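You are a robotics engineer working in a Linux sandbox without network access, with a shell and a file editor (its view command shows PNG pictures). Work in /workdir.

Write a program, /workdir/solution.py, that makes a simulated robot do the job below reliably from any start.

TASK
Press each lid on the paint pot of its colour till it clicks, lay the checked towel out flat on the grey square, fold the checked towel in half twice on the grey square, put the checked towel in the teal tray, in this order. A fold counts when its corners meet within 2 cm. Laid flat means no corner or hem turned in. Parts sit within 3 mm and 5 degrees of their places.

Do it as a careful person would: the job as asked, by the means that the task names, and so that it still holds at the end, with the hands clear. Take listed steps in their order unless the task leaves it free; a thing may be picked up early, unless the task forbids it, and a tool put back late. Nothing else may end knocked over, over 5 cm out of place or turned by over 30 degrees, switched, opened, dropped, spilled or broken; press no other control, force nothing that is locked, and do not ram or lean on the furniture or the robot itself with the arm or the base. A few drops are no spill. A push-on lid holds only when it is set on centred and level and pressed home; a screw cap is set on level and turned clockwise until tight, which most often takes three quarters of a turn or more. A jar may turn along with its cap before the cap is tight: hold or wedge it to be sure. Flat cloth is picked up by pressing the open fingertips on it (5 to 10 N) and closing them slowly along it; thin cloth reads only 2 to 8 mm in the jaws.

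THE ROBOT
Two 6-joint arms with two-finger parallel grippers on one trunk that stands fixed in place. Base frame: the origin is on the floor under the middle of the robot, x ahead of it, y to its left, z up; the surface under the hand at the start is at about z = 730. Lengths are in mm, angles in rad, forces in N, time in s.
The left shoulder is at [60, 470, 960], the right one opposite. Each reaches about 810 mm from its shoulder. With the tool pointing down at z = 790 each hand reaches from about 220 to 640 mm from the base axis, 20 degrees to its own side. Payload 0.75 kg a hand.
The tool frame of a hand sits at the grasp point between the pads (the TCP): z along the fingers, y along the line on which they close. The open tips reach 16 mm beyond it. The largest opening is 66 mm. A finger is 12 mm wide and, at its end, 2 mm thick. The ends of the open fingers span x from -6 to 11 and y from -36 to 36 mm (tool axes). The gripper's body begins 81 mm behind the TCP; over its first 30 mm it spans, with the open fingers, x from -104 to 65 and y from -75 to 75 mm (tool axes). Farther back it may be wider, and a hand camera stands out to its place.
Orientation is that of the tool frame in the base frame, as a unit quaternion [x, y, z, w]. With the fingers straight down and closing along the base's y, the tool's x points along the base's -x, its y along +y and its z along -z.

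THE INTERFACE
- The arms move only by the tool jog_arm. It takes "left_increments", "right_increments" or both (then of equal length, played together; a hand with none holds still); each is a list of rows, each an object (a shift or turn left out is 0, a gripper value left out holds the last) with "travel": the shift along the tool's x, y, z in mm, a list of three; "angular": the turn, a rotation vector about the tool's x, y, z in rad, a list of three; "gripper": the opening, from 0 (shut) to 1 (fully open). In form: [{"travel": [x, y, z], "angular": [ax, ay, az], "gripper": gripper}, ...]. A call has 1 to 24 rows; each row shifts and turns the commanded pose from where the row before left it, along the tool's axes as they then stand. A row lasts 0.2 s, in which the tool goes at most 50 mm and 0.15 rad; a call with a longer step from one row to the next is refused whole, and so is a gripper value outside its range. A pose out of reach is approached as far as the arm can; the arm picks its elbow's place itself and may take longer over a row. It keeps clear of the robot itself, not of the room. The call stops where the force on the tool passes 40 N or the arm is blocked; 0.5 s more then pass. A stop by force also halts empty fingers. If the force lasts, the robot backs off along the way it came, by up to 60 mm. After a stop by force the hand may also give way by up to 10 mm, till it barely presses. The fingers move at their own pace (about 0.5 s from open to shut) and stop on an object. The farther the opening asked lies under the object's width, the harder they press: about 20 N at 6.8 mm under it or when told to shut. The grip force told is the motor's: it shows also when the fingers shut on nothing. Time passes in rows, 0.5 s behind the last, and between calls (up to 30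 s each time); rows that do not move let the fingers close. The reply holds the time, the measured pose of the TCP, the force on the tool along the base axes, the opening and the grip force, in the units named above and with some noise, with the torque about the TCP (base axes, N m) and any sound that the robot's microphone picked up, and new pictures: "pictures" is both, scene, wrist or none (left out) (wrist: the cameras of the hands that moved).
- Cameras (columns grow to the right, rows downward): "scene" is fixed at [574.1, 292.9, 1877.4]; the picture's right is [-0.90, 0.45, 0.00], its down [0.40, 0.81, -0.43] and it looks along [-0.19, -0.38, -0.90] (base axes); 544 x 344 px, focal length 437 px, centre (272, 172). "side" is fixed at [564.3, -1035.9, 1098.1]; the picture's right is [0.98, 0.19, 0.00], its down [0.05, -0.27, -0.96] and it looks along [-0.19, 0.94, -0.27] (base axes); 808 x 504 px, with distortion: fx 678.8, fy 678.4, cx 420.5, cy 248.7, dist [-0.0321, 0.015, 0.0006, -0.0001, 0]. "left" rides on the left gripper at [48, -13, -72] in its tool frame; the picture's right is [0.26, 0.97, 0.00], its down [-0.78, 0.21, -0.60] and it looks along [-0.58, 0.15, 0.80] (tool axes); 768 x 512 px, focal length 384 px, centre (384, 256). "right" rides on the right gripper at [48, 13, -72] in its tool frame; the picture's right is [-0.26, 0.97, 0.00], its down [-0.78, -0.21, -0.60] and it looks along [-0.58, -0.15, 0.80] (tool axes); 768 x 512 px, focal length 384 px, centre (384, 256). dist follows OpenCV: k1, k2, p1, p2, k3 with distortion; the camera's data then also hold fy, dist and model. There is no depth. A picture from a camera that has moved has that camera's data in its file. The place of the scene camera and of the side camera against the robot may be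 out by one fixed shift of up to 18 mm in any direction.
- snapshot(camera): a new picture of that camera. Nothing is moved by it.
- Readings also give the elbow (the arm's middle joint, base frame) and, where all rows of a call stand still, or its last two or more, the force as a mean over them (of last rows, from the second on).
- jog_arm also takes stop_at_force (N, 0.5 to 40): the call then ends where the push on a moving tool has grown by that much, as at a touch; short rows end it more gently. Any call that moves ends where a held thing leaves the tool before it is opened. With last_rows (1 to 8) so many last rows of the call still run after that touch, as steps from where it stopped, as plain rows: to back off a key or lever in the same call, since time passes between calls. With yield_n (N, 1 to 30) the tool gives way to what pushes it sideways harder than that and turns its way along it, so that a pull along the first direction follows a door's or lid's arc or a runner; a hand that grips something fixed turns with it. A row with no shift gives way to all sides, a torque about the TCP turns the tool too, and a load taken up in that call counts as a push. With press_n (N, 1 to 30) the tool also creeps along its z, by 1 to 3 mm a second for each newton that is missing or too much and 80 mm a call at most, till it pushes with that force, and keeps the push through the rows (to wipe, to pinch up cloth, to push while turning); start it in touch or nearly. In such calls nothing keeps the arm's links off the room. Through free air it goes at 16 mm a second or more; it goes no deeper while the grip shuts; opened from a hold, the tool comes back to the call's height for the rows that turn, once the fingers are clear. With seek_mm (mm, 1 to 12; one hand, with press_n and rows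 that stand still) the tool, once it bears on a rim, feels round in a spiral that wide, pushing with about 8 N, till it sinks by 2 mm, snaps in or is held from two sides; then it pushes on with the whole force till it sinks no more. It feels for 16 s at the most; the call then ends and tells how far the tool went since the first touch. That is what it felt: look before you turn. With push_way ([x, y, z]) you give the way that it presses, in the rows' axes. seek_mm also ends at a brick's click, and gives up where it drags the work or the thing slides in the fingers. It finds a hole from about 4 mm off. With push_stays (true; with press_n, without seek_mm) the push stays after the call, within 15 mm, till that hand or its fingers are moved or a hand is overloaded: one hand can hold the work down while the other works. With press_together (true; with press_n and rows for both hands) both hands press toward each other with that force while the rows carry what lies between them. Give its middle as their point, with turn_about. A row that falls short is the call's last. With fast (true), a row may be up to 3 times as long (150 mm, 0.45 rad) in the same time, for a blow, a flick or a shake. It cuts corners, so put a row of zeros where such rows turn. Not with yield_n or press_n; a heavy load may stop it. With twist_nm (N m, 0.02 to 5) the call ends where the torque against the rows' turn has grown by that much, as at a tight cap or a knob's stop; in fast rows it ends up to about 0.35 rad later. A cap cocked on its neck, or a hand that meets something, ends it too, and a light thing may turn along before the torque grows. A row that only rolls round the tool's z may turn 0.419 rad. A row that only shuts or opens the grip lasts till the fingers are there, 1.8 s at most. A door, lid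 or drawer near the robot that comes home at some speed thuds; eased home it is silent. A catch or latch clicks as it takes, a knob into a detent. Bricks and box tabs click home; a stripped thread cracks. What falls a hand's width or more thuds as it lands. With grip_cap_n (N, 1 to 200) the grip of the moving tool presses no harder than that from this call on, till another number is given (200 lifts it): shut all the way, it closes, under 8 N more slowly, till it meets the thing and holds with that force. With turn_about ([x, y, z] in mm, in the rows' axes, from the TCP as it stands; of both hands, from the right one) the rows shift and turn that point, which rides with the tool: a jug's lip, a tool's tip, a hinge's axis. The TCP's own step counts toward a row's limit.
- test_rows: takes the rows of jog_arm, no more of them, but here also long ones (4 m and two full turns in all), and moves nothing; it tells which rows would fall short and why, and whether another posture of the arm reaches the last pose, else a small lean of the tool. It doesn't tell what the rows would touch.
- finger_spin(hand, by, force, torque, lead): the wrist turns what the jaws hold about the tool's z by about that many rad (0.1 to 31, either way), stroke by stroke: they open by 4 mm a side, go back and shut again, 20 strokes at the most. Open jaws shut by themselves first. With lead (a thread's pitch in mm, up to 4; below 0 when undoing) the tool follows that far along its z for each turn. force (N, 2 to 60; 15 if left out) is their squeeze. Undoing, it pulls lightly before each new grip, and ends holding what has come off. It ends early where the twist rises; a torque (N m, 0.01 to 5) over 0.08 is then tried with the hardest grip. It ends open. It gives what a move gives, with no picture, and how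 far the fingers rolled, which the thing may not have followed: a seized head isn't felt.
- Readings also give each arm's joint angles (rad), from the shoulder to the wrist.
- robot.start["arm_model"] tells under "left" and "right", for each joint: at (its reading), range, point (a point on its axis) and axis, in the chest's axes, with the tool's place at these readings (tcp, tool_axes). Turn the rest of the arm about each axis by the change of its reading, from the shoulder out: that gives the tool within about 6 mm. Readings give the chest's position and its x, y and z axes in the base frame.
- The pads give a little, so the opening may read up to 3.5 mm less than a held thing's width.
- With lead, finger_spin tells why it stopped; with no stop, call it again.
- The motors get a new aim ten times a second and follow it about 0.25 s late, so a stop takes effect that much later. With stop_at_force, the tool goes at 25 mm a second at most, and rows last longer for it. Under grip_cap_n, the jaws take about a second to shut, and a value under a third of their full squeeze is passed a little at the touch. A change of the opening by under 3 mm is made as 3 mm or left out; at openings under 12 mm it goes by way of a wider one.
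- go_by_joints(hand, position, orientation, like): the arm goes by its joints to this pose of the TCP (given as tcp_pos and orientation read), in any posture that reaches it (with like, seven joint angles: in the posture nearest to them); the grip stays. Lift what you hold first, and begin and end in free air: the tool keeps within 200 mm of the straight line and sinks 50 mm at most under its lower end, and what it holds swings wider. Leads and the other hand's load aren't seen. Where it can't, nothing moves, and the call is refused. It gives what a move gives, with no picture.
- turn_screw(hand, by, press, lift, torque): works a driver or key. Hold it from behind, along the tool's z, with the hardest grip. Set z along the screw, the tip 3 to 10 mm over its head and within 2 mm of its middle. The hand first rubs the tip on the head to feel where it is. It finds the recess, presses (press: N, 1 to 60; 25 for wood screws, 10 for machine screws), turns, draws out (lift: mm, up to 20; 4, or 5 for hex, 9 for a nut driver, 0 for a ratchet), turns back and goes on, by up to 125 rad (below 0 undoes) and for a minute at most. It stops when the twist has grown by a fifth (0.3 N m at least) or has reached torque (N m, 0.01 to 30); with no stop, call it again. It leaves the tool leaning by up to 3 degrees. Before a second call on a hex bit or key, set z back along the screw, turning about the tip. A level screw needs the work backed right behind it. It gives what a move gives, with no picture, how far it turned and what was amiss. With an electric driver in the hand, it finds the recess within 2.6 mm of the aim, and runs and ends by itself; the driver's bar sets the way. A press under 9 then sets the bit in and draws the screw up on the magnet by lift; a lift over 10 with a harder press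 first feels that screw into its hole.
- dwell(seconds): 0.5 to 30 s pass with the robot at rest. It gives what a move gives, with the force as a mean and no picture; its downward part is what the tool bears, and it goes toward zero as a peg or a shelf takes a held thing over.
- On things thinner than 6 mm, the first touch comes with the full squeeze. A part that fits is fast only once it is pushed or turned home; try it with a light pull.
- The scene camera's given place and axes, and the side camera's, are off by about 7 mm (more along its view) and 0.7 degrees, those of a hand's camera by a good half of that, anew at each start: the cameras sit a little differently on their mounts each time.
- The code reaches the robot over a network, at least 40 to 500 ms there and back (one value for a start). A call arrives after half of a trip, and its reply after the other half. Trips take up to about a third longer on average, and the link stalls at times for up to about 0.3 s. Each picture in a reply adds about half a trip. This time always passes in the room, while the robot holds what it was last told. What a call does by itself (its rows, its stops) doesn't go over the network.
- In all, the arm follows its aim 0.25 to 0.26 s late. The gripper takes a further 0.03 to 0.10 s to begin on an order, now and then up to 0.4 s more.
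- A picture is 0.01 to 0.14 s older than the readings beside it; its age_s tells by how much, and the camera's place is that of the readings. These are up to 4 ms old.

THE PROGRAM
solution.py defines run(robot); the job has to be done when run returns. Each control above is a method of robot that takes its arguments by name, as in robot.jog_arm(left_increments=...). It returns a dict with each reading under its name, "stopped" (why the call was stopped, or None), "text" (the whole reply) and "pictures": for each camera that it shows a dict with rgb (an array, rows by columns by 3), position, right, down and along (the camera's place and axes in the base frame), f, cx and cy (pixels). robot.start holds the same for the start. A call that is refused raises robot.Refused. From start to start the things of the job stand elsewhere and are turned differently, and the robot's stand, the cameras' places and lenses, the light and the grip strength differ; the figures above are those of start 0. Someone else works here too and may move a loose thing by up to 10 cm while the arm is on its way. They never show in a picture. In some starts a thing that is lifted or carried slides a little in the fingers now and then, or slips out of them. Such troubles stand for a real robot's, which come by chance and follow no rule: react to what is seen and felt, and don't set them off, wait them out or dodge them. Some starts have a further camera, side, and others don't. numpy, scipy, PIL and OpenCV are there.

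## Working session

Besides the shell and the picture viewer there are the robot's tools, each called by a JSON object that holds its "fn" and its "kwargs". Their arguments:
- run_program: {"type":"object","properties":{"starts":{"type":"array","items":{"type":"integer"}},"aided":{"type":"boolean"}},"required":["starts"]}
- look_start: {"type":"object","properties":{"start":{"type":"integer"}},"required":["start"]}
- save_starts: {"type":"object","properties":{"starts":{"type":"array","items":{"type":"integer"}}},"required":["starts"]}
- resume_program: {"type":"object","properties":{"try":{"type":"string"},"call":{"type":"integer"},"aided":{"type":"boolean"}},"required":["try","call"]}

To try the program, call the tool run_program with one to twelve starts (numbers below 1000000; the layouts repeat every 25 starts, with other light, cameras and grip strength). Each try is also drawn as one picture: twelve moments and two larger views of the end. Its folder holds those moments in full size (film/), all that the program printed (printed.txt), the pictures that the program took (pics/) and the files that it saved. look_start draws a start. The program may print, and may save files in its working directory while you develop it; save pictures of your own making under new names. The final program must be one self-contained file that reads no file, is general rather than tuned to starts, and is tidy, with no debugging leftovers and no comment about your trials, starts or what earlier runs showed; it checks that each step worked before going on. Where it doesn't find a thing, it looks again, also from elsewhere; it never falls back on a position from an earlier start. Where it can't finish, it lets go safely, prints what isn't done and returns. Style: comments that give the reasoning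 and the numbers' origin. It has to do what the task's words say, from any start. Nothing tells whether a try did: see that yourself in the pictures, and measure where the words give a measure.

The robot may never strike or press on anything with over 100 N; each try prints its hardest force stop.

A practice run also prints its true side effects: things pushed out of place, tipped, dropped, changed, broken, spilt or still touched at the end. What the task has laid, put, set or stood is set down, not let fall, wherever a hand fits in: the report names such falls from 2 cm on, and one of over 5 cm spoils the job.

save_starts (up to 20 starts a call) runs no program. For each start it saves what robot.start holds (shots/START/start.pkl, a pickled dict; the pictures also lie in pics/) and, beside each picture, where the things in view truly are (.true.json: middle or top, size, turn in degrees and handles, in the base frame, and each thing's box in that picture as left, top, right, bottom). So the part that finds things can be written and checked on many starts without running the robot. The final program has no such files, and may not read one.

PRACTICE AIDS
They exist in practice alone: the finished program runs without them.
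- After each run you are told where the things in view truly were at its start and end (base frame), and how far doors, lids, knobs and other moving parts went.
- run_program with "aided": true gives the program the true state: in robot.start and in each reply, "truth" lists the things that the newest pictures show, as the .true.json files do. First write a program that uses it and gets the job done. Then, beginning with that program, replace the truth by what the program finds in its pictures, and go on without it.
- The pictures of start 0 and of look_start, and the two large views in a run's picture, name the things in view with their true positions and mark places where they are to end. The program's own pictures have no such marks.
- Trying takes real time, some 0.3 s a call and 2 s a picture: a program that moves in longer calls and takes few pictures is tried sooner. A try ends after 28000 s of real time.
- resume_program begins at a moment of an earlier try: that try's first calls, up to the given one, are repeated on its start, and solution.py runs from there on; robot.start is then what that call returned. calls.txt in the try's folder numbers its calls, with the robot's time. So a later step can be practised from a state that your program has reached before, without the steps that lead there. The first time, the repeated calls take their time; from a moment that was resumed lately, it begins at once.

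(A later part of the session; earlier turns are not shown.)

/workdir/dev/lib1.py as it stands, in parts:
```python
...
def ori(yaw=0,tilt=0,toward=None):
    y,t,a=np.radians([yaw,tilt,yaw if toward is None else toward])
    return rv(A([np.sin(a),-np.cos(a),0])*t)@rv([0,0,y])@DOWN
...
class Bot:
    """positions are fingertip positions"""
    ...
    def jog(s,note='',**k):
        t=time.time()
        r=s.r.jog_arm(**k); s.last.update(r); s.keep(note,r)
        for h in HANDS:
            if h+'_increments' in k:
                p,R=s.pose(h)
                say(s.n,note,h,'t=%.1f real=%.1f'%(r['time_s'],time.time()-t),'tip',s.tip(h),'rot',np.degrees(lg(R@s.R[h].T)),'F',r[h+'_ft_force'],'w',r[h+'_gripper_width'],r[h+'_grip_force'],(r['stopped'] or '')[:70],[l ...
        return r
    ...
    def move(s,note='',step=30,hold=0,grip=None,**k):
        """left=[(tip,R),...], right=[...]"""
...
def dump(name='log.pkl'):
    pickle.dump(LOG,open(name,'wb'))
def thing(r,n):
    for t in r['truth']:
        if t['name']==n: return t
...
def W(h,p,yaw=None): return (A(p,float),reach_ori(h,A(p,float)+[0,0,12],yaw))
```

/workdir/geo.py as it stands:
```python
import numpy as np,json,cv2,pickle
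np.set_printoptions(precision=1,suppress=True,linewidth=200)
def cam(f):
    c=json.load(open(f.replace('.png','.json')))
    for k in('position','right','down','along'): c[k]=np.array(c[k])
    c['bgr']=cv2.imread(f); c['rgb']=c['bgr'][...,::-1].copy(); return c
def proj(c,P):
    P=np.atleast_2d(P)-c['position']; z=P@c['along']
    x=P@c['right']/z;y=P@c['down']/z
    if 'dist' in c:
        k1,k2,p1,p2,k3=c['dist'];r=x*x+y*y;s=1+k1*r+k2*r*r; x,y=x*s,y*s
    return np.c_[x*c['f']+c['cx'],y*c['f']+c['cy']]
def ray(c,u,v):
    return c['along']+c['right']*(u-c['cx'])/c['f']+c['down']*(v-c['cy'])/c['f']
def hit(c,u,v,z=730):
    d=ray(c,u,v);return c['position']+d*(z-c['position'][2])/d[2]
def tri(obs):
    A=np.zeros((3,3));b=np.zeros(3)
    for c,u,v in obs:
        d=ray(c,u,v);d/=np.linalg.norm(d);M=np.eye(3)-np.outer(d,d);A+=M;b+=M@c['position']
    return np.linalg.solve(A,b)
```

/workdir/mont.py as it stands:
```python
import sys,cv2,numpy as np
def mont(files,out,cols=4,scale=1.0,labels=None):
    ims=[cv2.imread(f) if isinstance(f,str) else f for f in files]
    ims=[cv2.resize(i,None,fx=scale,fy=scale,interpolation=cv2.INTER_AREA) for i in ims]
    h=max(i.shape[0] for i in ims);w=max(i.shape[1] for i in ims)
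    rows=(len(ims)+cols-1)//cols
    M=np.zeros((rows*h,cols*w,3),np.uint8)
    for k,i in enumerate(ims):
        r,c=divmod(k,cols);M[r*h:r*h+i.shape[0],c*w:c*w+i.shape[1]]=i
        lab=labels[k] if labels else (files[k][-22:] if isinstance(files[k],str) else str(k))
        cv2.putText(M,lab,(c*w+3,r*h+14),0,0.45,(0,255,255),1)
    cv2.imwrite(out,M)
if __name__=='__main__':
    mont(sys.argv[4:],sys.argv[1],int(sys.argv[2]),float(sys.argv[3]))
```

```bash
cd /workdir; d=$(ls -d runs/* | tail -1); echo $d; grep -E "PINCH|raise|press" $d/log.txt | cut -c1-200; python3 mont.py tmp/a.png 6 0.36 $(ls $d/pics/*_left.png | tail -18)
```

```text
runs/006_start3
5 press left t=53.4 real=7.5 tip [445.1 293.6 732.8] rot [ 0.  -0.1  0.1] F [-5.4, 1.6, 11.9] w 35.4 0.0  []
6 PINCH (0.55, 8, 18, 30, 0) left t=59.2 real=20.8 tip [447.6 290.4 732. ] rot [-0.5 -0.6 -0. ] F [-4.1, 0.5, 11.9] w 0.0 24.6  []
7 raise left t=60.6 real=7.4 tip [439.5 295.5 755.9] rot [ 0.6  1.7 -0. ] F [2.1, -1.6, -3.0] w 0.0 24.6  []
15 press left t=71.2 real=6.1 tip [429.1 288.4 733.4] rot [-0.8 -1.1  0.2] F [-4.1, 2.9, 12.2] w 65.6 0.1  []
16 PINCH (1, 8, 18, 50, 0) left t=76.6 real=15.9 tip [429.9 284.3 732. ] rot [-1.  -1.4  0.2] F [-1.3, -1.6, 11.4] w 0.0 25.3  []
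17 raise left t=78.1 real=5.3 tip [421.9 290.7 760.2] rot [0.1 0.6 0.3] F [1.5, -0.8, -1.8] w 0.0 24.7  []
25 press left t=88.7 real=6.5 tip [455.2 294.9 732.9] rot [-1.4 -2.   0.3] F [-3.6, 2.3, 12.1] w 35.6 0.1  []
26 PINCH (0.55, 10, 1, 30, 0) left t=90.3 real=5.7 tip [456.  292.1 732.2] rot [-1.4 -2.5  0.2] F [-4.9, -0.2, 12.7] w 0.0 25.5  []
27 raise left t=91.7 real=5.5 tip [447.7 297.  755.6] rot [-0.3 -0.4  0.2] F [2.4, -1.9, -2.7] w 0.0 25.4  []
35 press left t=104.3 real=7.0 tip [455.7 294.7 732.7] rot [-1.4 -2.6  0.5] F [-2.7, 0.6, 7.9] w 36.2 0.6  []
36 PINCH (0.55, 8, 18, 30, 90) left t=121.3 real=52.5 tip [459.8 292.5 731.9] rot [-1.6 -3.2  0.6] F [-2.7, 0.5, 9.7] w 1.6 0.0  []
37 raise left t=123.2 real=6.8 tip [451.9 296.  759.1] rot [-0.8 -1.1  0.6] F [2.9, -0.9, -2.7] w 0.0 25.6  []
45 press left t=135.6 real=7.0 tip [469.8 284.9 733.5] rot [-1.8 -3.2  0.8] F [-2.3, 0.9, 4.9] w 35.9 0.0  []
46 PINCH (0.55, 3, 18, 30, 0) left t=158.0 real=64.5 tip [471.1 283.9 732.9] rot [-2.1 -3.4  0.8] F [0.5, 0.6, 6.0] w 1.9 0.0  []
47 raise left t=159.8 real=5.0 tip [464.7 287.3 761.9] rot [-1.2 -1.8  1. ] F [2.5, 0.0, -2.9] w 0.0 25.1  []
55 press left t=170.6 real=4.2 tip [475.4 284.  732.7] rot [-1.8 -3.5  1. ] F [-4.9, 2.0, 10.5] w 19.7 0.1  []
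56 PINCH (0.3, 8, 10, 25, 0) left t=176.6 real=16.6 tip [478.1 283.7 732.8] rot [-2.3 -3.7  0.5] F [-4.2, 1.1, 10.6] w 0.0 25.1  []
57 raise left t=178.0 real=5.9 tip [470.5 287.2 757.3] rot [-1.4 -1.9  0.5] F [3.4, -3.4, -2.3] w 0.0 24.3  []
```

View /workdir/tmp/a.png

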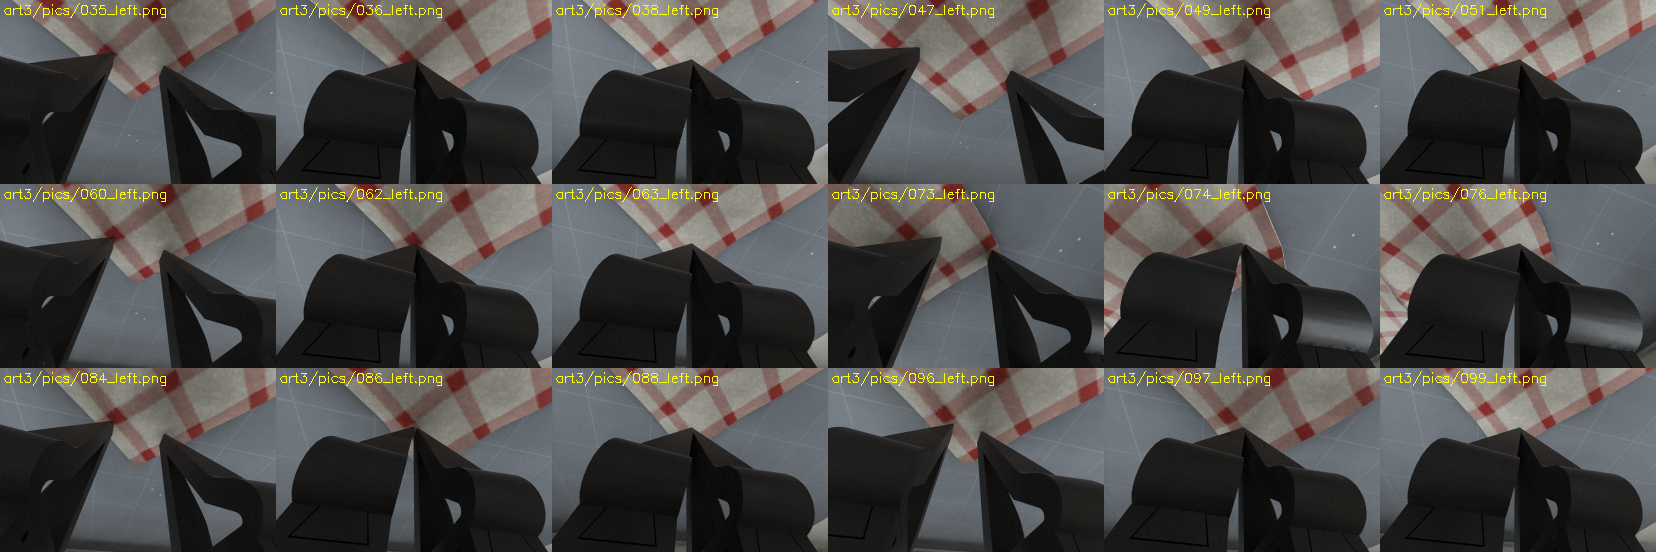

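```bash
cd /workdir; cat > dev/e5.py <<'E'
def run(robot):
    b=Bot(robot)
    cx,cy,_=thing(robot.start,'grey square')['top']
    for x,y,z,yaw,tilt in [(-200,-50,1080,0,0),(-200,-50,900,0,0),(-200,-50,780,0,0),(-200,100,780,0,0),(-200,100,780,-90,0),(-200,100,780,60,0),(0,100,780,0,0),(0,100,780,-90,0),(50,-50,780,-30,0),(50,-50,780,-30,25),(-50,-200,780,-50,20),(-150,-150,900,-60,0),(-100,0,1000,-30,0),(-100,0,1000,-30,-20),(-100,0,1050,-30,20),(-50,0,780,-30,0)]:
        b.move('cal',left=([cx+x,cy+y,z],ori(yaw,tilt)),step=45,hold=1,pictures='wrist')
    b.move('down',step=5,stop_at_force=6,left=([cx-50,cy,710],None),pictures='wrist')
    b.jog('press',left_increments=[{}]*5,press_n=7,pictures='wrist')
    b.move('up',left=([cx-50,cy,780],None),pictures='wrist')
    b.move('away',left=([cx-150,cy+250,1000],ori(0)),step=45)
    for x,y,z,yaw,tilt in [(330,-400,1050,0,0),(330,-400,900,0,0),(400,-430,830,0,0),(400,-430,830,60,0),(400,-430,830,-60,0),(520,-430,830,0,0),(520,-430,830,0,25),(300,-430,830,0,0),(350,-200,950,45,0)]:
        b.move('cal',right=([x,y+cy-195,z],ori(yaw,tilt)),step=45,hold=1,pictures='wrist')
    for x,y,z in [(-180,-250,950),(-180,-250,780),(-50,-220,780),(-100,-150,850)]:
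        b.move('cal',right=W('right',[cx+x,cy+y,z]),step=45,hold=1,pictures='wrist')
    dump()
E
cat dev/lib1.py dev/e5.py > solution.py
```

```text
(no output)
```

{"fn": "run_program", "kwargs": {"starts": [3,4,10,16], "aided": true}}

```text
start 3: the program ran to its end; ended at 73 s after 33 calls; force stops 0; side effects: none; picture: runs/007_start3/film.png
truly, at the start (base frame, mm): four-pot paint set middle [448.0, -371.0, 750.0], turned -88.0 degrees; blue paint lid middle [410.0, -449.0, 735.0], turned -44.0 degrees; yellow paint lid middle [282.0, -402.0, 735.0], turned 35.0 degrees; purple paint lid middle [263.0, -271.0, 735.0], turned -177.0 degrees; orange paint lid middle [469.0, -273.0, 735.0], turned -80.0 degrees; checked towel middle [346.0, -118.0, 747.0], its own corners [[270.0, 24.0, 749.0], [266.0, -66.0, 731.0], [480.0, -183.0, 731.0], [465.0, -134.0, 733.0]], 24% lying open; grey square top [480.0, 295.0, 730.0], turned -90.0 degrees; towel tray top [622.0, -160.0, 734.0], turned -90.0 degrees; teal tray middle [622.0, -160.0, 742.0], turned -90.0 degrees
truly, at the end (base frame, mm): four-pot paint set middle [448.0, -371.0, 750.0], turned -88.0 degrees; blue paint lid middle [410.0, -449.0, 735.0], turned -44.0 degrees; yellow paint lid middle [282.0, -402.0, 735.0], turned 35.0 degrees; purple paint lid middle [263.0, -271.0, 735.0], turned -177.0 degrees; orange paint lid middle [469.0, -273.0, 735.0], turned -80.0 degrees; checked towel middle [346.0, -118.0, 747.0], its own corners [[270.0, 24.0, 749.0], [266.0, -66.0, 731.0], [480.0, -183.0, 731.0], [465.0, -134.0, 733.0]], 24% lying open; grey square top [480.0, 295.0, 730.0], turned -90.0 degrees; towel tray top [622.0, -160.0, 734.0], turned -90.0 degrees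; yellow t-shirt middle [447.0, 699.0, 782.0], its own corners (two of the hem, then the upper outer ends) [[544.0, 730.0, 779.0], [541.0, 666.0, 785.0], [475.0, 644.0, 780.0], [468.0, 755.0, 780.0]], the middle of its top edge [546.0, 700.0, 777.0], 27% lying open; folded yellow t-shirt middle [465.0, 693.0, 760.0], turned -89.0 degrees; folded yellow t-shirt middle [460.0, 697.0, 740.0], turned -91.0 degrees; teal tray middle [622.0, -160.0, 742.0], turned -90.0 degrees

start 4: the program ran to its end; ended at 68 s after 33 calls; force stops 0; side effects: none; picture: runs/007_start4/film.png
truly, at the start (base frame, mm): four-pot paint set middle [383.0, -519.0, 750.0], turned -84.0 degrees; blue paint lid middle [462.0, -337.0, 735.0], turned 142.0 degrees; yellow paint lid middle [435.0, -428.0, 735.0], turned -171.0 degrees; purple paint lid middle [248.0, -439.0, 735.0], turned 178.0 degrees; orange paint lid middle [561.0, -512.0, 735.0], turned 64.0 degrees; checked towel middle [346.0, -223.0, 750.0], its own corners [[291.0, -82.0, 750.0], [272.0, -174.0, 731.0], [423.0, -314.0, 733.0], [373.0, -207.0, 780.0]], 23% lying open; grey square top [480.0, 195.0, 730.0], turned -90.0 degrees; towel tray top [618.0, -293.0, 734.0], turned -90.0 degrees
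truly, at the end (base frame, mm): four-pot paint set middle [383.0, -519.0, 750.0], turned -84.0 degrees; blue paint lid middle [462.0, -337.0, 735.0], turned 142.0 degrees; yellow paint lid middle [435.0, -428.0, 735.0], turned -171.0 degrees; purple paint lid middle [248.0, -439.0, 735.0], turned 178.0 degrees; orange paint lid middle [561.0, -512.0, 735.0], turned 64.0 degrees; checked towel middle [346.0, -223.0, 750.0], its own corners [[291.0, -82.0, 750.0], [272.0, -174.0, 731.0], [423.0, -314.0, 733.0], [373.0, -207.0, 780.0]], 23% lying open; grey square top [480.0, 195.0, 730.0], turned -90.0 degrees; towel tray top [618.0, -293.0, 734.0], turned -90.0 degrees; yellow t-shirt middle [447.0, 599.0, 782.0], its own corners (two of the hem, then the upper outer ends) [[544.0, 630.0, 779.0], [541.0, 565.0, 785.0], [475.0, 543.0, 780.0], [469.0, 655.0, 780.0]], the middle of its top edge [546.0, 600.0, 777.0], 27% lying open; folded yellow t-shirt middle [465.0, 593.0, 760.0], turned -89.0 degrees; folded yellow t-shirt middle [460.0, 597.0, 740.0], turned -91.0 degrees; teal tray middle [618.0, -293.0, 742.0], turned -90.0 degrees

start 10: the program ran to its end; ended at 81 s after 33 calls; force stops 0; side effects: none; picture: runs/007_start10/film.png
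truly, at the start (base frame, mm): four-pot paint set middle [419.0, -454.0, 750.0], turned -86.0 degrees; blue paint lid middle [527.0, -332.0, 735.0], turned -1.0 degrees; yellow paint lid middle [389.0, -341.0, 735.0], turned 159.0 degrees; purple paint lid middle [334.0, -259.0, 735.0], turned -144.0 degrees; orange paint lid middle [523.0, -382.0, 735.0], turned 4.0 degrees; checked towel middle [383.0, -191.0, 749.0], its own corners [[332.0, -56.0, 741.0], [319.0, -140.0, 731.0], [478.0, -301.0, 734.0], [396.0, -160.0, 753.0]], 22% lying open; grey square top [530.0, 245.0, 730.0], turned -90.0 degrees; towel tray top [671.0, -240.0, 734.0], turned -89.0 degrees; teal tray middle [671.0, -240.0, 742.0], turned -89.0 degrees
truly, at the end (base frame, mm): four-pot paint set middle [419.0, -454.0, 750.0], turned -86.0 degrees; blue paint lid middle [527.0, -332.0, 735.0], turned -1.0 degrees; yellow paint lid middle [389.0, -341.0, 735.0], turned 159.0 degrees; purple paint lid middle [334.0, -259.0, 735.0], turned -144.0 degrees; orange paint lid middle [523.0, -382.0, 735.0], turned 4.0 degrees; checked towel middle [383.0, -191.0, 749.0], its own corners [[332.0, -56.0, 741.0], [319.0, -140.0, 731.0], [478.0, -301.0, 734.0], [396.0, -160.0, 753.0]], 22% lying open; grey square top [530.0, 245.0, 730.0], turned -90.0 degrees; towel tray top [671.0, -240.0, 734.0], turned -89.0 degrees; yellow t-shirt middle [497.0, 649.0, 782.0], its own corners (two of the hem, then the upper outer ends) [[594.0, 680.0, 779.0], [591.0, 616.0, 785.0], [525.0, 594.0, 780.0], [518.0, 705.0, 780.0]], the middle of its top edge [596.0, 650.0, 777.0], 27% lying open; folded yellow t-shirt middle [515.0, 643.0, 760.0], turned -89.0 degrees; folded yellow t-shirt middle [510.0, 647.0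, 740.0], turned -91.0 degrees; teal tray middle [671.0, -240.0, 742.0], turned -89.0 degrees

start 16: the program ran to its end; ended at 74 s after 33 calls; force stops 0; side effects: none; picture: runs/007_start16/film.png
truly, at the start (base frame, mm): four-pot paint set middle [399.0, -514.0, 750.0], turned -94.0 degrees; blue paint lid middle [512.0, -443.0, 735.0], turned 83.0 degrees; yellow paint lid middle [450.0, -326.0, 735.0], turned -90.0 degrees; purple paint lid middle [289.0, -373.0, 735.0], turned -67.0 degrees; orange paint lid middle [448.0, -398.0, 735.0], turned -88.0 degrees; checked towel middle [339.0, -205.0, 750.0], its own corners [[239.0, -98.0, 731.0], [266.0, -152.0, 731.0], [435.0, -288.0, 731.0], [433.0, -186.0, 761.0]], 23% lying open; grey square top [480.0, 195.0, 730.0], turned -90.0 degrees; towel tray top [622.0, -260.0, 734.0], turned -90.0 degrees; teal tray middle [622.0, -260.0, 742.0], turned -90.0 degrees
truly, at the end (base frame, mm): four-pot paint set middle [399.0, -514.0, 750.0], turned -94.0 degrees; blue paint lid middle [512.0, -443.0, 735.0], turned 83.0 degrees; yellow paint lid middle [450.0, -326.0, 735.0], turned -90.0 degrees; purple paint lid middle [289.0, -373.0, 735.0], turned -67.0 degrees; orange paint lid middle [448.0, -398.0, 735.0], turned -88.0 degrees; checked towel middle [339.0, -205.0, 750.0], its own corners [[239.0, -98.0, 731.0], [266.0, -152.0, 731.0], [435.0, -288.0, 731.0], [433.0, -186.0, 761.0]], 23% lying open; grey square top [480.0, 195.0, 730.0], turned -90.0 degrees; towel tray top [622.0, -260.0, 734.0], turned -90.0 degrees; yellow t-shirt middle [447.0, 599.0, 782.0], its own corners (two of the hem, then the upper outer ends) [[544.0, 630.0, 779.0], [541.0, 565.0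, 785.0], [475.0, 543.0, 780.0], [469.0, 655.0, 780.0]], the middle of its top edge [546.0, 600.0, 777.0], 27% lying open; folded yellow t-shirt middle [465.0, 593.0, 760.0], turned -89.0 degrees; folded yellow t-shirt middle [460.0, 597.0, 740.0], turned -91.0 degrees; teal tray middle [622.0, -260.0, 742.0], turned -90.0 degrees
```

```bash
cd /workdir; python3 mont.py tmp/a.png 6 0.36 $(ls runs/007_start3/pics/*_left.png | tail -19)  $(ls runs/007_start3/pics/*_right.png | tail -13); cat >> geo.py <<'E'
def rect(c,x0,x1,y0,y1,res=1.0,z=730):
    X,Y=np.meshgrid(np.arange(x0,x1,res),np.arange(y0,y1,res),indexing='ij')
    u=proj(c,np.c_[X.ravel(),Y.ravel(),np.full(X.size,z)]).astype('float32').reshape(*X.shape,2)
    return cv2.remap(c['bgr'],u[...,0],u[...,1],cv2.INTER_LINEAR)
E
python3 -c "
from geo import *
import glob
f=sorted(glob.glob('runs/007_start3/pics/*_left.png'))
cv2.imwrite('tmp/b.png',np.hstack([rect(cam(f[i]),180,780,-30,620) for i in (1,13)]))"
```

```text
(no output)
```

View /workdir/tmp/a.png

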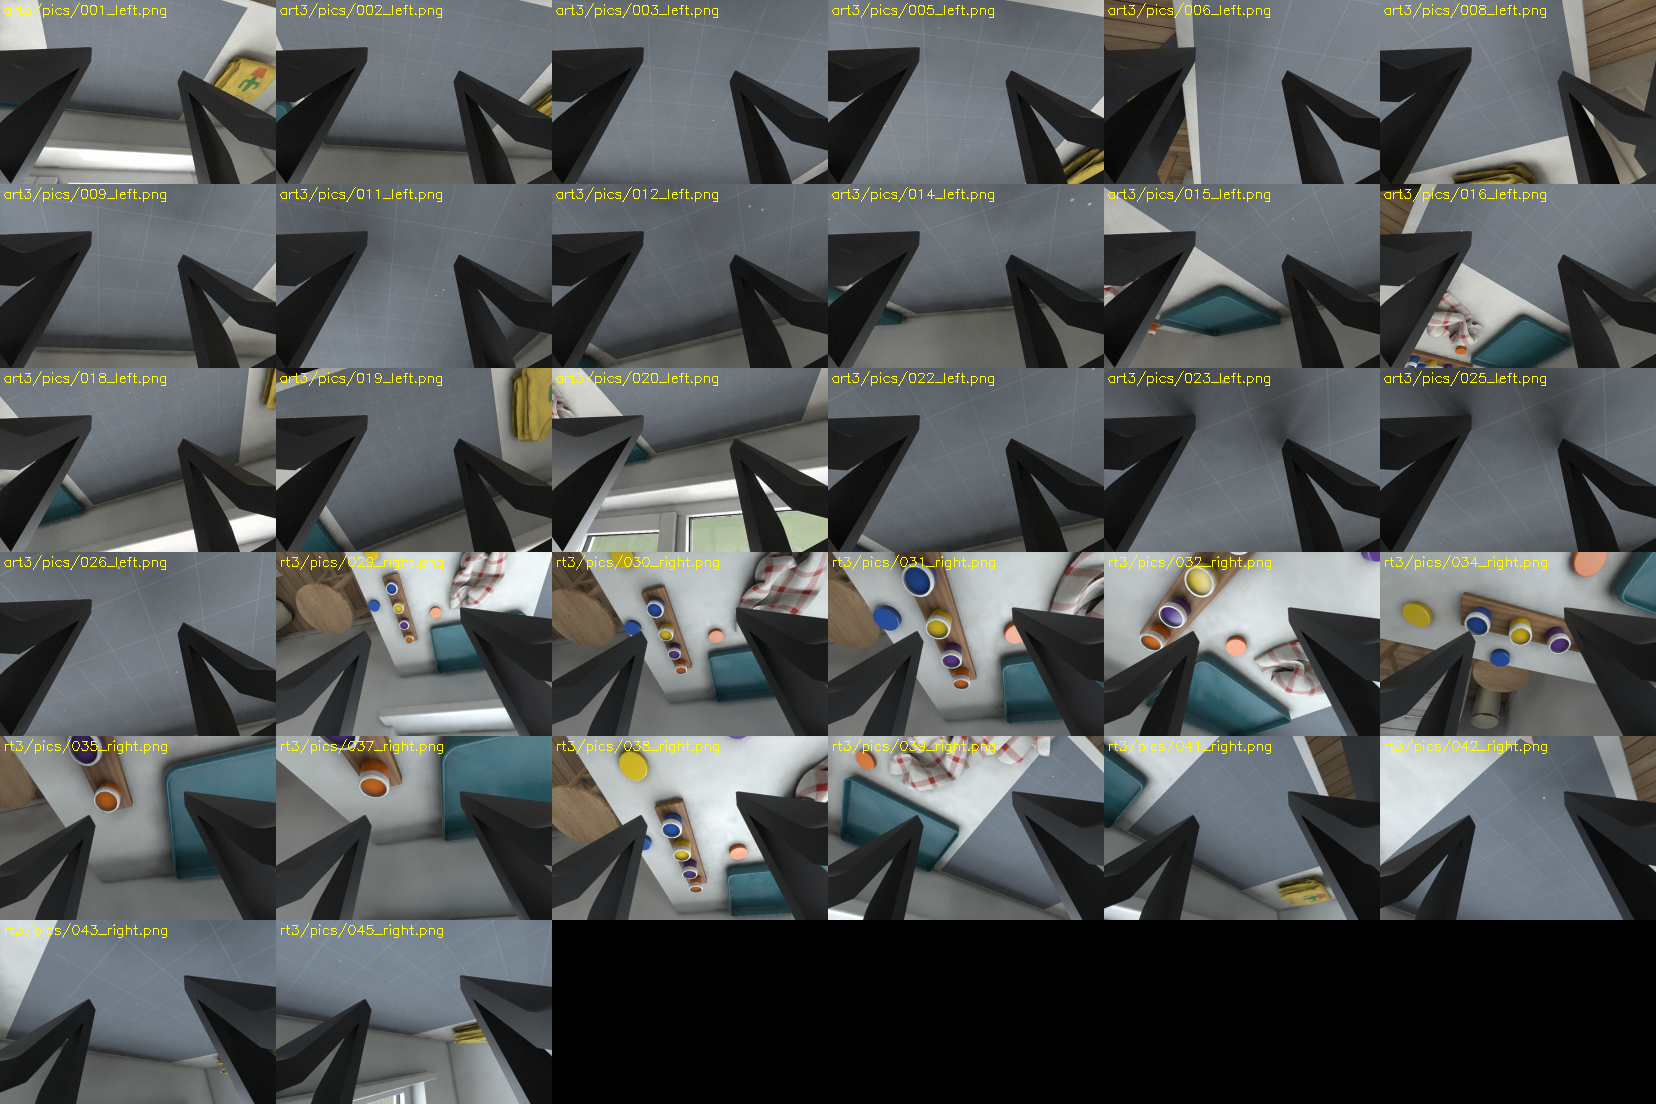

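View /workdir/tmp/b.png

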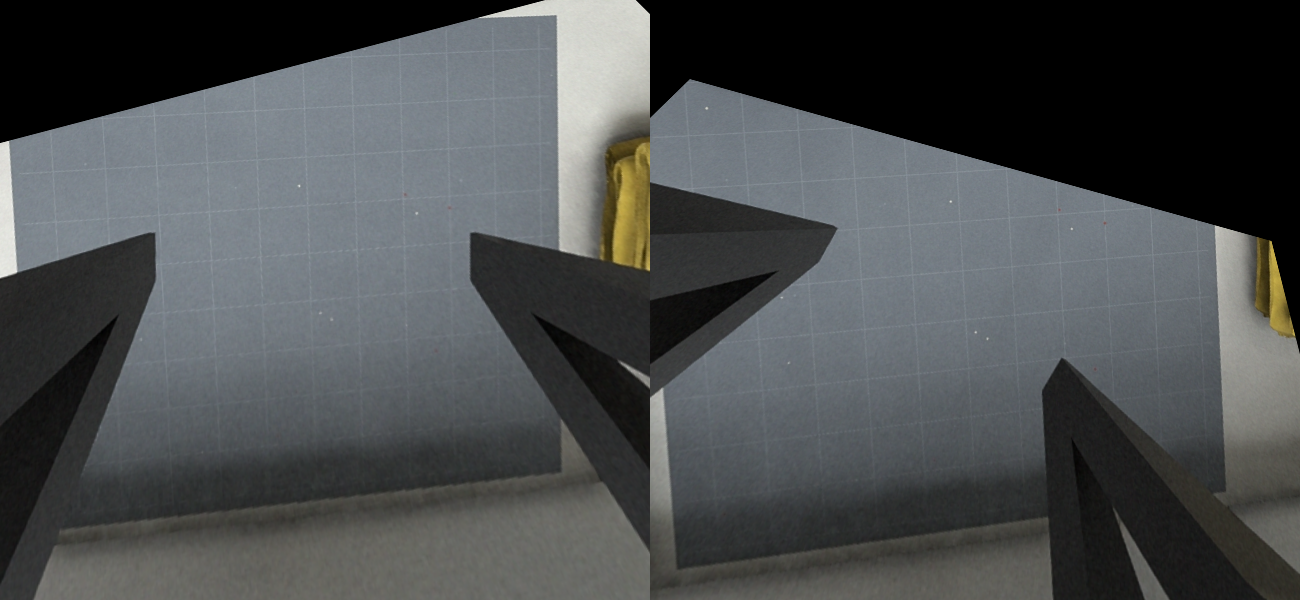

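```bash
cd /workdir; cat > dev/grid0.py <<'E'
import numpy as np,cv2
from scipy.spatial.transform import Rotation as Rot
from scipy.optimize import least_squares
def rv(v): return Rot.from_rotvec(v).as_matrix()
def ridges(rgb,mask,sig=1.3):
    g=np.log(rgb.astype(np.float32).mean(2)+5)
    g=cv2.GaussianBlur(g,(0,0),sig)
    gx=cv2.Sobel(g,-1,1,0)/8;gy=cv2.Sobel(g,-1,0,1)/8
    a=cv2.Sobel(gx,-1,1,0)/8;b=cv2.Sobel(gx,-1,0,1)/8;c=cv2.Sobel(gy,-1,0,1)/8
    lam=-( (a+c)/2-np.hypot((a-c)/2,b))
    A,B=cv2.GaussianBlur(-(a-c)/2*np.maximum(lam,0),(0,0),2.5),cv2.GaussianBlur(-b*np.maximum(lam,0),(0,0),2.5)
    th=0.5*np.arctan2(B,A); nx,ny=np.cos(th),np.sin(th)
    d2=-(a*nx*nx+2*b*nx*ny+c*ny*ny); t=(gx*nx+gy*ny)/np.maximum(d2,1e-9)
    noise=1.48*np.median(np.abs(a[mask]))
    ok=mask&(d2>2.5*noise)&(np.abs(t)<0.6)
    n,lab,st,_=cv2.connectedComponentsWithStats(ok.astype('uint8'))
    ok&=(np.maximum(st[:,2],st[:,3])>=10)[lab]
    v,u=np.nonzero(ok)
    return np.c_[u+0.5+t[ok]*nx[ok],v+0.5+t[ok]*ny[ok]],np.c_[-ny[ok],nx[ok]]
def gridpose(c,centre,phase,off=0.0):
    rgb=c['rgb'];R0=np.c_[c['right'],c['down'],c['along']];p0=c['position']
    H,W=rgb.shape[:2];v,u=np.mgrid[:H,:W]
    D=np.dstack([(u-c['cx'])/c['f'],(v-c['cy'])/c['f'],np.ones((H,W))])@R0.T
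    s=(730-p0[2])/np.minimum(D[...,2],-1e-3);X=p0[0]+s*D[...,0];Y=p0[1]+s*D[...,1]
    inside=(abs(X-centre[0])<250)&(abs(Y-centre[1])<280)&(D[...,2]/np.linalg.norm(D,axis=2)<-0.35)
    sm=cv2.GaussianBlur(rgb.astype(np.float32),(0,0),2)+3
    blue=np.log(sm[...,2]/sm[...,0]);L=np.log(sm.mean(2))
    core=inside&(sm.mean(2)>65)&(v<330)
    if core.sum()<3000: return None
    mb,mL=np.median(blue[core]),np.median(L[core])
    m=inside&(abs(blue-mb)<0.07)&(abs(L-mL)<0.35)
    m=cv2.erode(cv2.morphologyEx(m.astype('uint8'),cv2.MORPH_CLOSE,np.ones((5,5))),np.ones((11,11)))>0
    if m.sum()<3000: return None
    uv,tg=ridges(rgb,m)
    if len(uv)<150: return None
    k=max(1,len(uv)//1500);uv=uv[::k];tg=tg[::k]
    ray=lambda q:np.c_[(q[:,0]-c['cx'])/c['f'],(q[:,1]-c['cy'])/c['f'],np.ones(len(q))]@R0.T
    d,d2=ray(uv),ray(uv+tg)
    flat=lambda d,w:(lambda e:e[:,:2]/-e[:,2:])(d@rv(w).T)
    t=flat(d2,[0,0,0])-flat(d,[0,0,0]);ax=(abs(t[:,0])>abs(t[:,1])).astype(int);i=np.arange(len(ax))
    h0=p0[2]-730;best=(0,)
    A=np.radians(np.arange(-9,9.1,1.5));hs=h0+np.arange(-15,15.1,max(2.,h0*0.02))
    for a in A:
      for b in A:
        F=flat(d,[a,b,0])
        for g in np.radians(np.arange(-7.5,7.6,1.5)):
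            x=(F@np.array([[np.cos(g),np.sin(g)],[-np.sin(g),np.cos(g)]]))[i,ax][::4]
            E=np.exp((2j*np.pi/50*np.outer(hs,x)).astype('complex64'))
            S0,S1=E[:,ax[::4]==0].sum(1),E[:,ax[::4]==1].sum(1)
            sc=abs(S0)+abs(S1);j=sc.argmax()
            if sc[j]>best[0]: best=(sc[j],Rot.from_matrix(rv([0,0,g])@rv([a,b,0])).as_rotvec(),hs[j],-np.angle([S0[j],S1[j]])*50/2/np.pi)
    scale=np.linalg.norm(flat(d,[0,0,0])-flat(ray(uv+tg[:,::-1]*[1,-1]),[0,0,0]),axis=1)*h0
    def res(x):
        P=flat(d,x[:3])*x[3]+x[4:6]
        return ((P[i,ax]+25)%50-25)/scale
    x=np.r_[best[1],best[2],best[3]]
    for fs in(4,1.5,0.6): o=least_squares(res,x,loss='cauchy',f_scale=fs,x_scale=[.01,.01,.01,1,1,1]);x=o.x
    xy=x[4:6]+phase;xy=xy+np.round((p0[:2]-xy)/50)*50
    r=res(x)
    return dict(R=rv(x[:3])@R0,p=np.r_[xy,730+x[3]],w=x[:3],n=len(r),inl=(abs(r)<1).mean(),R0=R0,p0=p0)
E
cat > tmp/t1.py <<'E'
import sys;sys.path+=['.','dev']
from geo import *;from grid0 import *
import glob,time
np.set_printoptions(precision=1)
out={}
for s in (3,4,10,16):
    L=pickle.load(open(f'runs/007_start{s}/log.pkl','rb'))
    ctr=np.array([t for t in L[0][1]['truth'] if t['name']=='grey square'][0]['top'])
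    fs=sorted(f for f in glob.glob(f'runs/007_start{s}/pics/*.png') if '000' not in f)
    rs=[r for n,r in L if r['pictures']]
    for f,r in zip(fs,rs):
        c=cam(f);h='left' if 'left' in f else 'right'
        t=time.time();g=gridpose(c,ctr,ctr[:2]+[-250+35,-280+45])
        if g is None: continue
        Rt=Rot.from_quat(r[h+'_orientation']).as_matrix();tip=np.array(r[h+'_tcp_pos'])+16*Rt[:,2]
        tt=g['p']+rv(g['w'])@(tip-g['p0'])
        out[s,f]=(h,r,g,ctr)
        if s in(3,4):print(s,f[-13:-4],g['n'],'%.2f'%g['inl'],'w',np.degrees(g['w']),'dcam',g['p']-g['p0'],'dtip',tt-tip,'q',np.degrees(r[h+'_joint angles'])[[0,1,3,4,5,6]].astype(int),'%.1f'%(time.time()-t))
pickle.dump(out,open('tmp/cal.pkl','wb'))
E
python3 tmp/t1.py
```

```text
3 /001_left 2672 0.99 w [ 4.1 -2.3 -2.3] dcam [ 6.2  6.2 -1.4] dtip [10.2 10.4  1.7] q [45 -7 92  0 95 45] 0.3
3 /002_left 1754 1.00 w [ 3.8 -2.  -4.8] dcam [ 5.5  8.5 -0.6] dtip [9.4 9.9 1.9] q [ 45  -3 120   0  61  45] 0.3
3 /003_left 1973 0.99 w [ 2.9 -1.  -6.3] dcam [3.1 8.2 0.4] dtip [5.8 7.  1.8] q [ 45  15 128   0  35  44] 0.4
3 /005_left 1891 0.97 w [ 2.7  0.4 -6.7] dcam [3.3 7.7 1.9] dtip [3.9 6.3 2. ] q [ 19   6 146   1  28  17] 0.4
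3 /006_left 2645 0.98 w [ 3.1  0.  -6.5] dcam [ 8.7 -0.5  4.2] dtip [3.1 3.4 1.6] q [ 17   4 145   2  31 -74] 0.5
3 /008_left 2603 0.98 w [ 2.6  0.3 -6.5] dcam [-3.3  5.9 -0.4] dtip [1.8 8.3 1.7] q [ 17   4 145   2  31  75] 0.5
3 /009_left 1509 0.98 w [ 4.   0.5 -5.6] dcam [3.2 4.8 2. ] dtip [3.4 6.2 2.3] q [  9  29 100   1  49   8] 0.3
3 /011_left 1776 0.98 w [ 4.1  0.3 -5.6] dcam [ 7.7 -3.2  5.6] dtip [2.6 2.3 2.1] q [  9  29 100   1  49 -81] 0.4
3 /012_left 2940 1.00 w [ 4.4 -0.7 -4.7] dcam [5.1 2.9 2.2] dtip [5.1 5.8 1.7] q [24 43 74  1 61 -5] 0.6
3 /014_left 2193 0.99 w [ 4.1 -0.6 -5.8] dcam [2.2 1.4 1.4] dtip [-0.4 -1.4 -0.1] q [ 24  34  99   9  22 -13] 0.6
3 /015_left 2055 0.99 w [ 4.  -2.  -5.3] dcam [3.7 2.5 1.5] dtip [ 1.3  1.9 -0. ] q [43 33 93  4 33 -9] 0.5
3 /016_left 1610 1.00 w [ 3.8 -2.4 -4.5] dcam [7.7 3.1 2.2] dtip [8.9 6.3 1.5] q [ 49  18  95   0  66 -10] 0.3
3 /018_left 1686 1.00 w [ 4.7 -1.2 -3.3] dcam [6.  4.5 1.5] dtip [7.3 9.2 1.5] q [28  2 94  0 83 -2] 0.2
3 /019_left 1864 1.00 w [ 4.4 -0.9 -2.9] dcam [6.3 1.9 1.7] dtip [8.1 8.4 2.4] q [ 28  15  78   0 105  -1] 0.2
3 /020_left 1600 1.00 w [ 5.2 -1.4 -2.9] dcam [5.6 5.7 1.1] dtip [5.9 8.2 0.4] q [ 27 -11 105   2  66  -3] 0.2
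3 /022_left 1867 1.00 w [ 3.8 -0.5 -5.8] dcam [5.9 4.6 2.2] dtip [5.2 5.7 1.6] q [ 25  25 106   1  47  -5] 0.4
3 /023_left 1525 0.98 w [ 3.5 -0.2 -6.1] dcam [5.5 4.  2.5] dtip [4.2 4.3 1.8] q [ 25  33 106   1  40  -6] 0.4
3 /025_left 1502 0.99 w [ 3.5 -0.3 -6.1] dcam [5.4 4.2 2.8] dtip [4.2 4.4 2.1] q [ 25  33 105   1  39  -6] 0.5
3 /026_left 1880 0.99 w [ 3.6 -0.3 -5.9] dcam [5.9 4.6 2. ] dtip [5.  5.5 1.3] q [ 24  29 105   1  45  -6] 0.5
3 039_right 1505 1.00 w [-1.1 -1.7  1.9] dcam [-2.4  6.4 -6. ] dtip [-0.6  6.3 -5.1] q [52 22 75  0 81  7] 0.2
3 041_right 1671 0.99 w [-0.8 -2.   1.5] dcam [-2.9  6.8 -6.9] dtip [-1.3  6.7 -6.1] q [64 42 43  0 87  0] 0.2
3 042_right 1531 1.00 w [-0.7 -1.8  2.1] dcam [-2.3  5.8 -6.9] dtip [-1.   5.9 -6.3] q [64 55 50  0 73  0] 0.3
3 043_right 2572 0.99 w [-1.1 -2.1  1.9] dcam [-1.7  7.4 -6.5] dtip [-1.4  8.  -5.7] q [56 56 53  0 46  0] 0.6
3 045_right 1765 0.99 w [-1.  -2.3  1.7] dcam [-1.9  8.3 -6.7] dtip [-2.1  9.  -5.9] q [62 55 49  0 41  0] 0.4
4 /001_left 1720 0.99 w [-2.4 -0.6 -3.8] dcam [-1.9  9.6 -2.5] dtip [-0.3  2.7 -2.4] q [56  7 74  0 97 56] 0.2
4 /002_left 1956 0.99 w [-2.3 -0.7 -3.1] dcam [-0.7 10.1 -2.1] dtip [ 0.8  3.9 -1.9] q [ 55   9 102   0  66  55] 0.3
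4 /003_left 1985 0.99 w [-2.1 -0.8 -2.7] dcam [ 0.6 10.5 -1.8] dtip [ 2.3  4.9 -1.4] q [ 55  25 109   0  43  55] 0.4
4 /005_left 1901 0.96 w [-1.7 -1.6 -2.4] dcam [ 0.5 10.8 -2.2] dtip [ 3.4  6.1 -1.2] q [ 38  12 136   0  31  37] 0.4
4 /006_left 1644 0.98 w [-2.  -1.3 -2.5] dcam [ 2.3  2.3 -3.3] dtip [ 2.1 -1.3 -1.3] q [ 37  10 136   0  34 -52] 0.4
4 /007_left 2676 0.98 w [-1.5 -1.5 -2.5] dcam [-5.9 11.  -0.6] dtip [-1.7  8.  -1.5] q [ 37  10 134   1  34  96] 0.5
4 /009_left 2919 0.99 w [-1.7 -1.9 -2.7] dcam [ 0.9 12.  -2.4] dtip [ 4.2  7.  -1. ] q [22 33 93  1 52 21] 0.6
4 /010_left 2084 0.99 w [-1.9 -1.7 -2.8] dcam [ 3.3  3.4 -2.8] dtip [ 3.4 -0.  -0.7] q [ 22  33  93   1  52 -68] 0.4
4 /012_left 2736 0.99 w [-2.3 -1.4 -3.1] dcam [ 4.3  9.5 -2.9] dtip [ 5.4  3.3 -1. ] q [34 55 52  0 72  3] 0.6
4 /013_left 2372 0.99 w [-0.8 -2.2 -2.5] dcam [4.5 9.9 0.6] dtip [5.4 5.8 3.9] q [35 42 85 -3 29  8] 0.7
4 /014_left 1904 0.98 w [-1.5 -1.7 -2.7] dcam [ 5.3  6.3 -0.1] dtip [4.8 1.8 3. ] q [52 45 68  0 44  2] 0.4
4 /016_left 1515 0.99 w [-2.6 -0.3 -3.2] dcam [ 4.2  4.8 -3.4] dtip [ 2.5 -1.1 -1.5] q [57 33 70  0 75 -2] 0.3
4 /017_left 1791 1.00 w [-2.5 -1.1 -3.5] dcam [ 2.2  8.3 -3.5] dtip [ 2.9  1.6 -1.9] q [41 12 80  0 87 10] 0.2
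4 /018_left 2098 1.00 w [-3.7 -0.5 -3.3] dcam [ 2.2  9.7 -5.2] dtip [ 2.9  2.2 -5. ] q [ 38  26  60   3 111   9] 0.2
4 /019_left 2209 1.00 w [-1.3 -1.8 -3.4] dcam [ 2.1  8.1 -1.6] dtip [2.4 2.3 1.3] q [42  0 94 -3 68 13] 0.2
4 /021_left 1796 1.00 w [-2.2 -1.4 -2.8] dcam [ 3.3  9.5 -3. ] dtip [ 4.5  3.8 -1.2] q [36 33 92  0 54  6] 0.4
4 /022_left 1543 0.98 w [-2.  -1.4 -2.7] dcam [ 3.6  9.4 -2.4] dtip [ 5.   4.  -0.6] q [36 40 91  0 46  6] 0.5
4 /024_left 1521 0.97 w [-2.  -1.5 -2.7] dcam [ 3.3  9.3 -2.5] dtip [ 4.7  3.9 -0.7] q [36 40 91  0 46  6] 0.5
4 /025_left 1931 0.99 w [-2.2 -1.4 -2.7] dcam [ 3.5  9.1 -3.4] dtip [ 5.   3.4 -1.6] q [36 35 92  0 51  6] 0.5
4 027_right 164 1.00 w [-2.1 -0.5 -3.8] dcam [-13.3 -10.3   7.9] dtip [-13.5 -16.9   8.9] q [ 14 -15 105   0  90  14] 0.1
4 038_right 1499 0.99 w [-0.1  1.1 -3.1] dcam [-2.9  8.7  2.5] dtip [-3.4  6.2  1.7] q [42  9 96  0 74 -1] 0.2
4 040_right 1606 0.99 w [-0.5  1.  -3. ] dcam [-3.1  6.8  2. ] dtip [-2.8  4.2  1.1] q [60 25 71  0 82  0] 0.2
4 041_right 1552 0.99 w [-0.5  1.  -3.4] dcam [-1.8  6.2  2.7] dtip [-1.2  3.3  1.8] q [59 37 85  0 56  0] 0.3
4 042_right 1647 0.99 w [-0.2  1.1 -3.1] dcam [-0.7  7.7  2.9] dtip [-1.   5.1  2. ] q [50 58 46  0 76  0] 0.4
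4 043_right 2165 1.00 w [-0.2  1.4 -3. ] dcam [-1.1  6.8  2.5] dtip [-0.9  4.2  1.3] q [57 53 47  0 72  0] 0.4
```

```bash
cd /workdir; cat > tmp/t2.py <<'E'
import sys;sys.path+=['.','dev']
from geo import *;from grid0 import *
np.set_printoptions(precision=1)
out=pickle.load(open('tmp/cal.pkl','rb'))
J=[0,1,3,4,5,6]
def axes(m,q):
    R=np.eye(3);t=np.zeros(3);A=[];P=[]
    for j in J:
        a=np.array(m['axis'][j]);p=np.array(m['point'][j])+[0,0,960]
        A.append(R@a);P.append(R@p+t)
        Q=rv(a/np.linalg.norm(a)*(q[j]-m['at'][j]));t=t+R@(p-Q@p);R=R@Q
    return np.array(A),np.array(P),R@(np.array(m['tcp'])+[0,0,960])+t
for s in (3,4,10,16):
    m=pickle.load(open(f'shots/{s}/start.pkl','rb'))['arm_model']['left']
    D=[v for (k,f),v in out.items() if k==s and v[0]=='left' and v[2]['n']>500]
    pre=[(axes(m,r['left_joint angles']),Rot.from_quat(r['left_orientation']).as_matrix(),g,r) for h,r,g,c in D]
    print('fk err',np.abs([p[0][2]-p[3]['left_tcp_pos'] for p in pre]).max())
    for mode in(0,1):
      def res(x):
        o=[]
        for (A,P,tcp),Rt,g,r in pre:
            dq=x[:6].copy()
            if mode: dq+=x[14:20]*np.cross(tcp-P,[0,0,-1]).__mul__(A).sum(1)/300
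            w=dq@A+Rt@x[6:9]; dp=(np.cross(A,g['p0']-P)*dq[:,None]).sum(0)+Rt@x[9:12]+[x[12],x[13],0]
            o.append(np.r_[np.degrees(w-g['w'])*3,dp-(g['p']-g['p0'])])
        return np.r_[np.ravel(o),np.degrees(x[6:9])/0.4,x[9:12]/4,x[14:]*10]
      o=least_squares(res,np.zeros(20),x_scale=[.01]*9+[1]*5+[.01]*6);x=o.x;r=res(x)[:6*len(pre)].reshape(-1,6)
      print(s,'dq',np.degrees(x[:6]),'mount',np.degrees(x[6:9]),x[9:12],'phase',x[12:14],'sag',np.degrees(x[14:]),'rms',r.std(0)/[.3,.3,.3,1,1,1],'(0.1deg,mm)')
E
python3 tmp/t2.py
```

```text
fk err 0.8118853262233188
3 dq [ 1.3 -0.   0.1 -4.6  1.  -1.3] mount [-0.2  0.3 -0. ] [-2.6  1.3 -2.1] phase [4.2 0. ] sag [0. 0. 0. 0. 0. 0.] rms [1.1 0.8 0.6 0.4 0.5 0.3] (0.1deg,mm)
3 dq [ 1.3 -0.  -0.1 -4.6  1.  -1.3] mount [-0.2  0.3 -0. ] [-2.8  1.3 -2.1] phase [ 4.1 -0.1] sag [-0.   0.   0.1  0.6 -0.1 -0. ] rms [1.2 0.7 0.6 0.3 0.5 0.3] (0.1deg,mm)
fk err 0.6073805834133736
4 dq [-0.5 -0.3  0.5  1.2 -2.3 -4. ] mount [-0.  -0.3 -0. ] [-3.5  3.2  1.9] phase [-5.6  6.3] sag [0. 0. 0. 0. 0. 0.] rms [0.6 0.6 0.3 0.5 0.3 0.3] (0.1deg,mm)
4 dq [-0.5 -0.2  0.3  1.2 -2.3 -4. ] mount [-0.  -0.3 -0. ] [-3.6  3.2  1.9] phase [-5.7  6.3] sag [-0.  -0.   0.1 -0.6  0.  -0. ] rms [0.6 0.7 0.3 0.4 0.2 0.2] (0.1deg,mm)
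fk err 0.6370158545864797
10 dq [-0.7 -0.1 -0.1  2.4 -2.3 -1.2] mount [-0.1 -0.1  0. ] [ 0.5 -2.5  4.2] phase [-7.6  7.7] sag [0. 0. 0. 0. 0. 0.] rms [0.7 0.5 0.4 0.2 0.3 0.2] (0.1deg,mm)
10 dq [-0.7 -0.1 -0.1  2.4 -2.3 -1.2] mount [-0.1 -0.1  0. ] [ 0.5 -2.5  4.2] phase [-7.7  7.7] sag [-0.  -0.   0.1  0.9 -0.   0. ] rms [0.7 0.5 0.4 0.2 0.2 0.2] (0.1deg,mm)
fk err 0.5992888230837252
16 dq [-0.6 -0.1 -0.5  2.  -1.4 -1.5] mount [ 0.3 -0.2 -0. ] [-1.7  0.3  3.1] phase [-6.6  6.4] sag [0. 0. 0. 0. 0. 0.] rms [0.9 0.8 0.7 0.4 0.6 0.6] (0.1deg,mm)
16 dq [-0.6 -0.1 -0.5  2.  -1.4 -1.5] mount [ 0.3 -0.2 -0. ] [-1.7  0.3  3.2] phase [-6.5  6.4] sag [-0.   0.  -0.   0.3  0.3 -0. ] rms [1.  0.9 0.7 0.4 0.5 0.6] (0.1deg,mm)
```

```bash
cd /workdir; cat > tmp/t3.py <<'E'
import sys;sys.path+=['.','dev']
from geo import *;from grid0 import *
out=pickle.load(open('tmp/cal.pkl','rb'))
ims=[]
for s in (3,4,10,16):
  for h in('left','right'):
    D=[(f,v) for (k,f),v in out.items() if k==s and v[0]==h and v[2]['n']>500]
    S=[]
    for f,(h,r,g,ctr) in D:
        c=cam(f);c['position']=g['p'];c['right'],c['down'],c['along']=g['R'].T
        im=rect(c,ctr[0]-300,ctr[0]+300,ctr[1]-330,ctr[1]+330).astype(float)
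        X,Y=np.meshgrid(np.arange(600)+ctr[0]-300,np.arange(660)+ctr[1]-330,indexing='ij')
        far=np.hypot(X-g['p'][0],Y-g['p'][1])>2*(g['p'][2]-730)
        im[(im.mean(2)<60)|far]=np.nan;S.append(im)
    M=np.nan_to_num(np.nanmedian(S,0)).astype('uint8');ims.append(M)
    G=M.mean(2)
    def e(p,a): return a+np.argmax(abs(np.diff(p)))+0.5
    print(s,h,'near',e(np.median(G[35:70,100:300],1),35-300),'right',e(np.median(G[100:300,35:70],0),35-330),'left',e(np.median(G[100:300,590:630],0),590-330),'far',e(np.median(G[530:570,200:400],1),230))
from mont import mont
mont(ims[:4],'tmp/a.png',4,0.65)
E
python3 tmp/t3.py 2>/dev/null
```

```text
3 left near -250.5 right -274.5 left 284.5 far 249.5
3 right near -249.5 right -274.5 left 284.5 far 250.5
4 left near -250.5 right -274.5 left 284.5 far 248.5
4 right near -249.5 right -274.5 left 260.5 far 248.5
10 left near -250.5 right -274.5 left 284.5 far 250.5
10 right near -249.5 right -274.5 left 260.5 far 251.5
16 left near -250.5 right -274.5 left 284.5 far 248.5
16 right near -249.5 right -274.5 left 283.5 far 249.5
```

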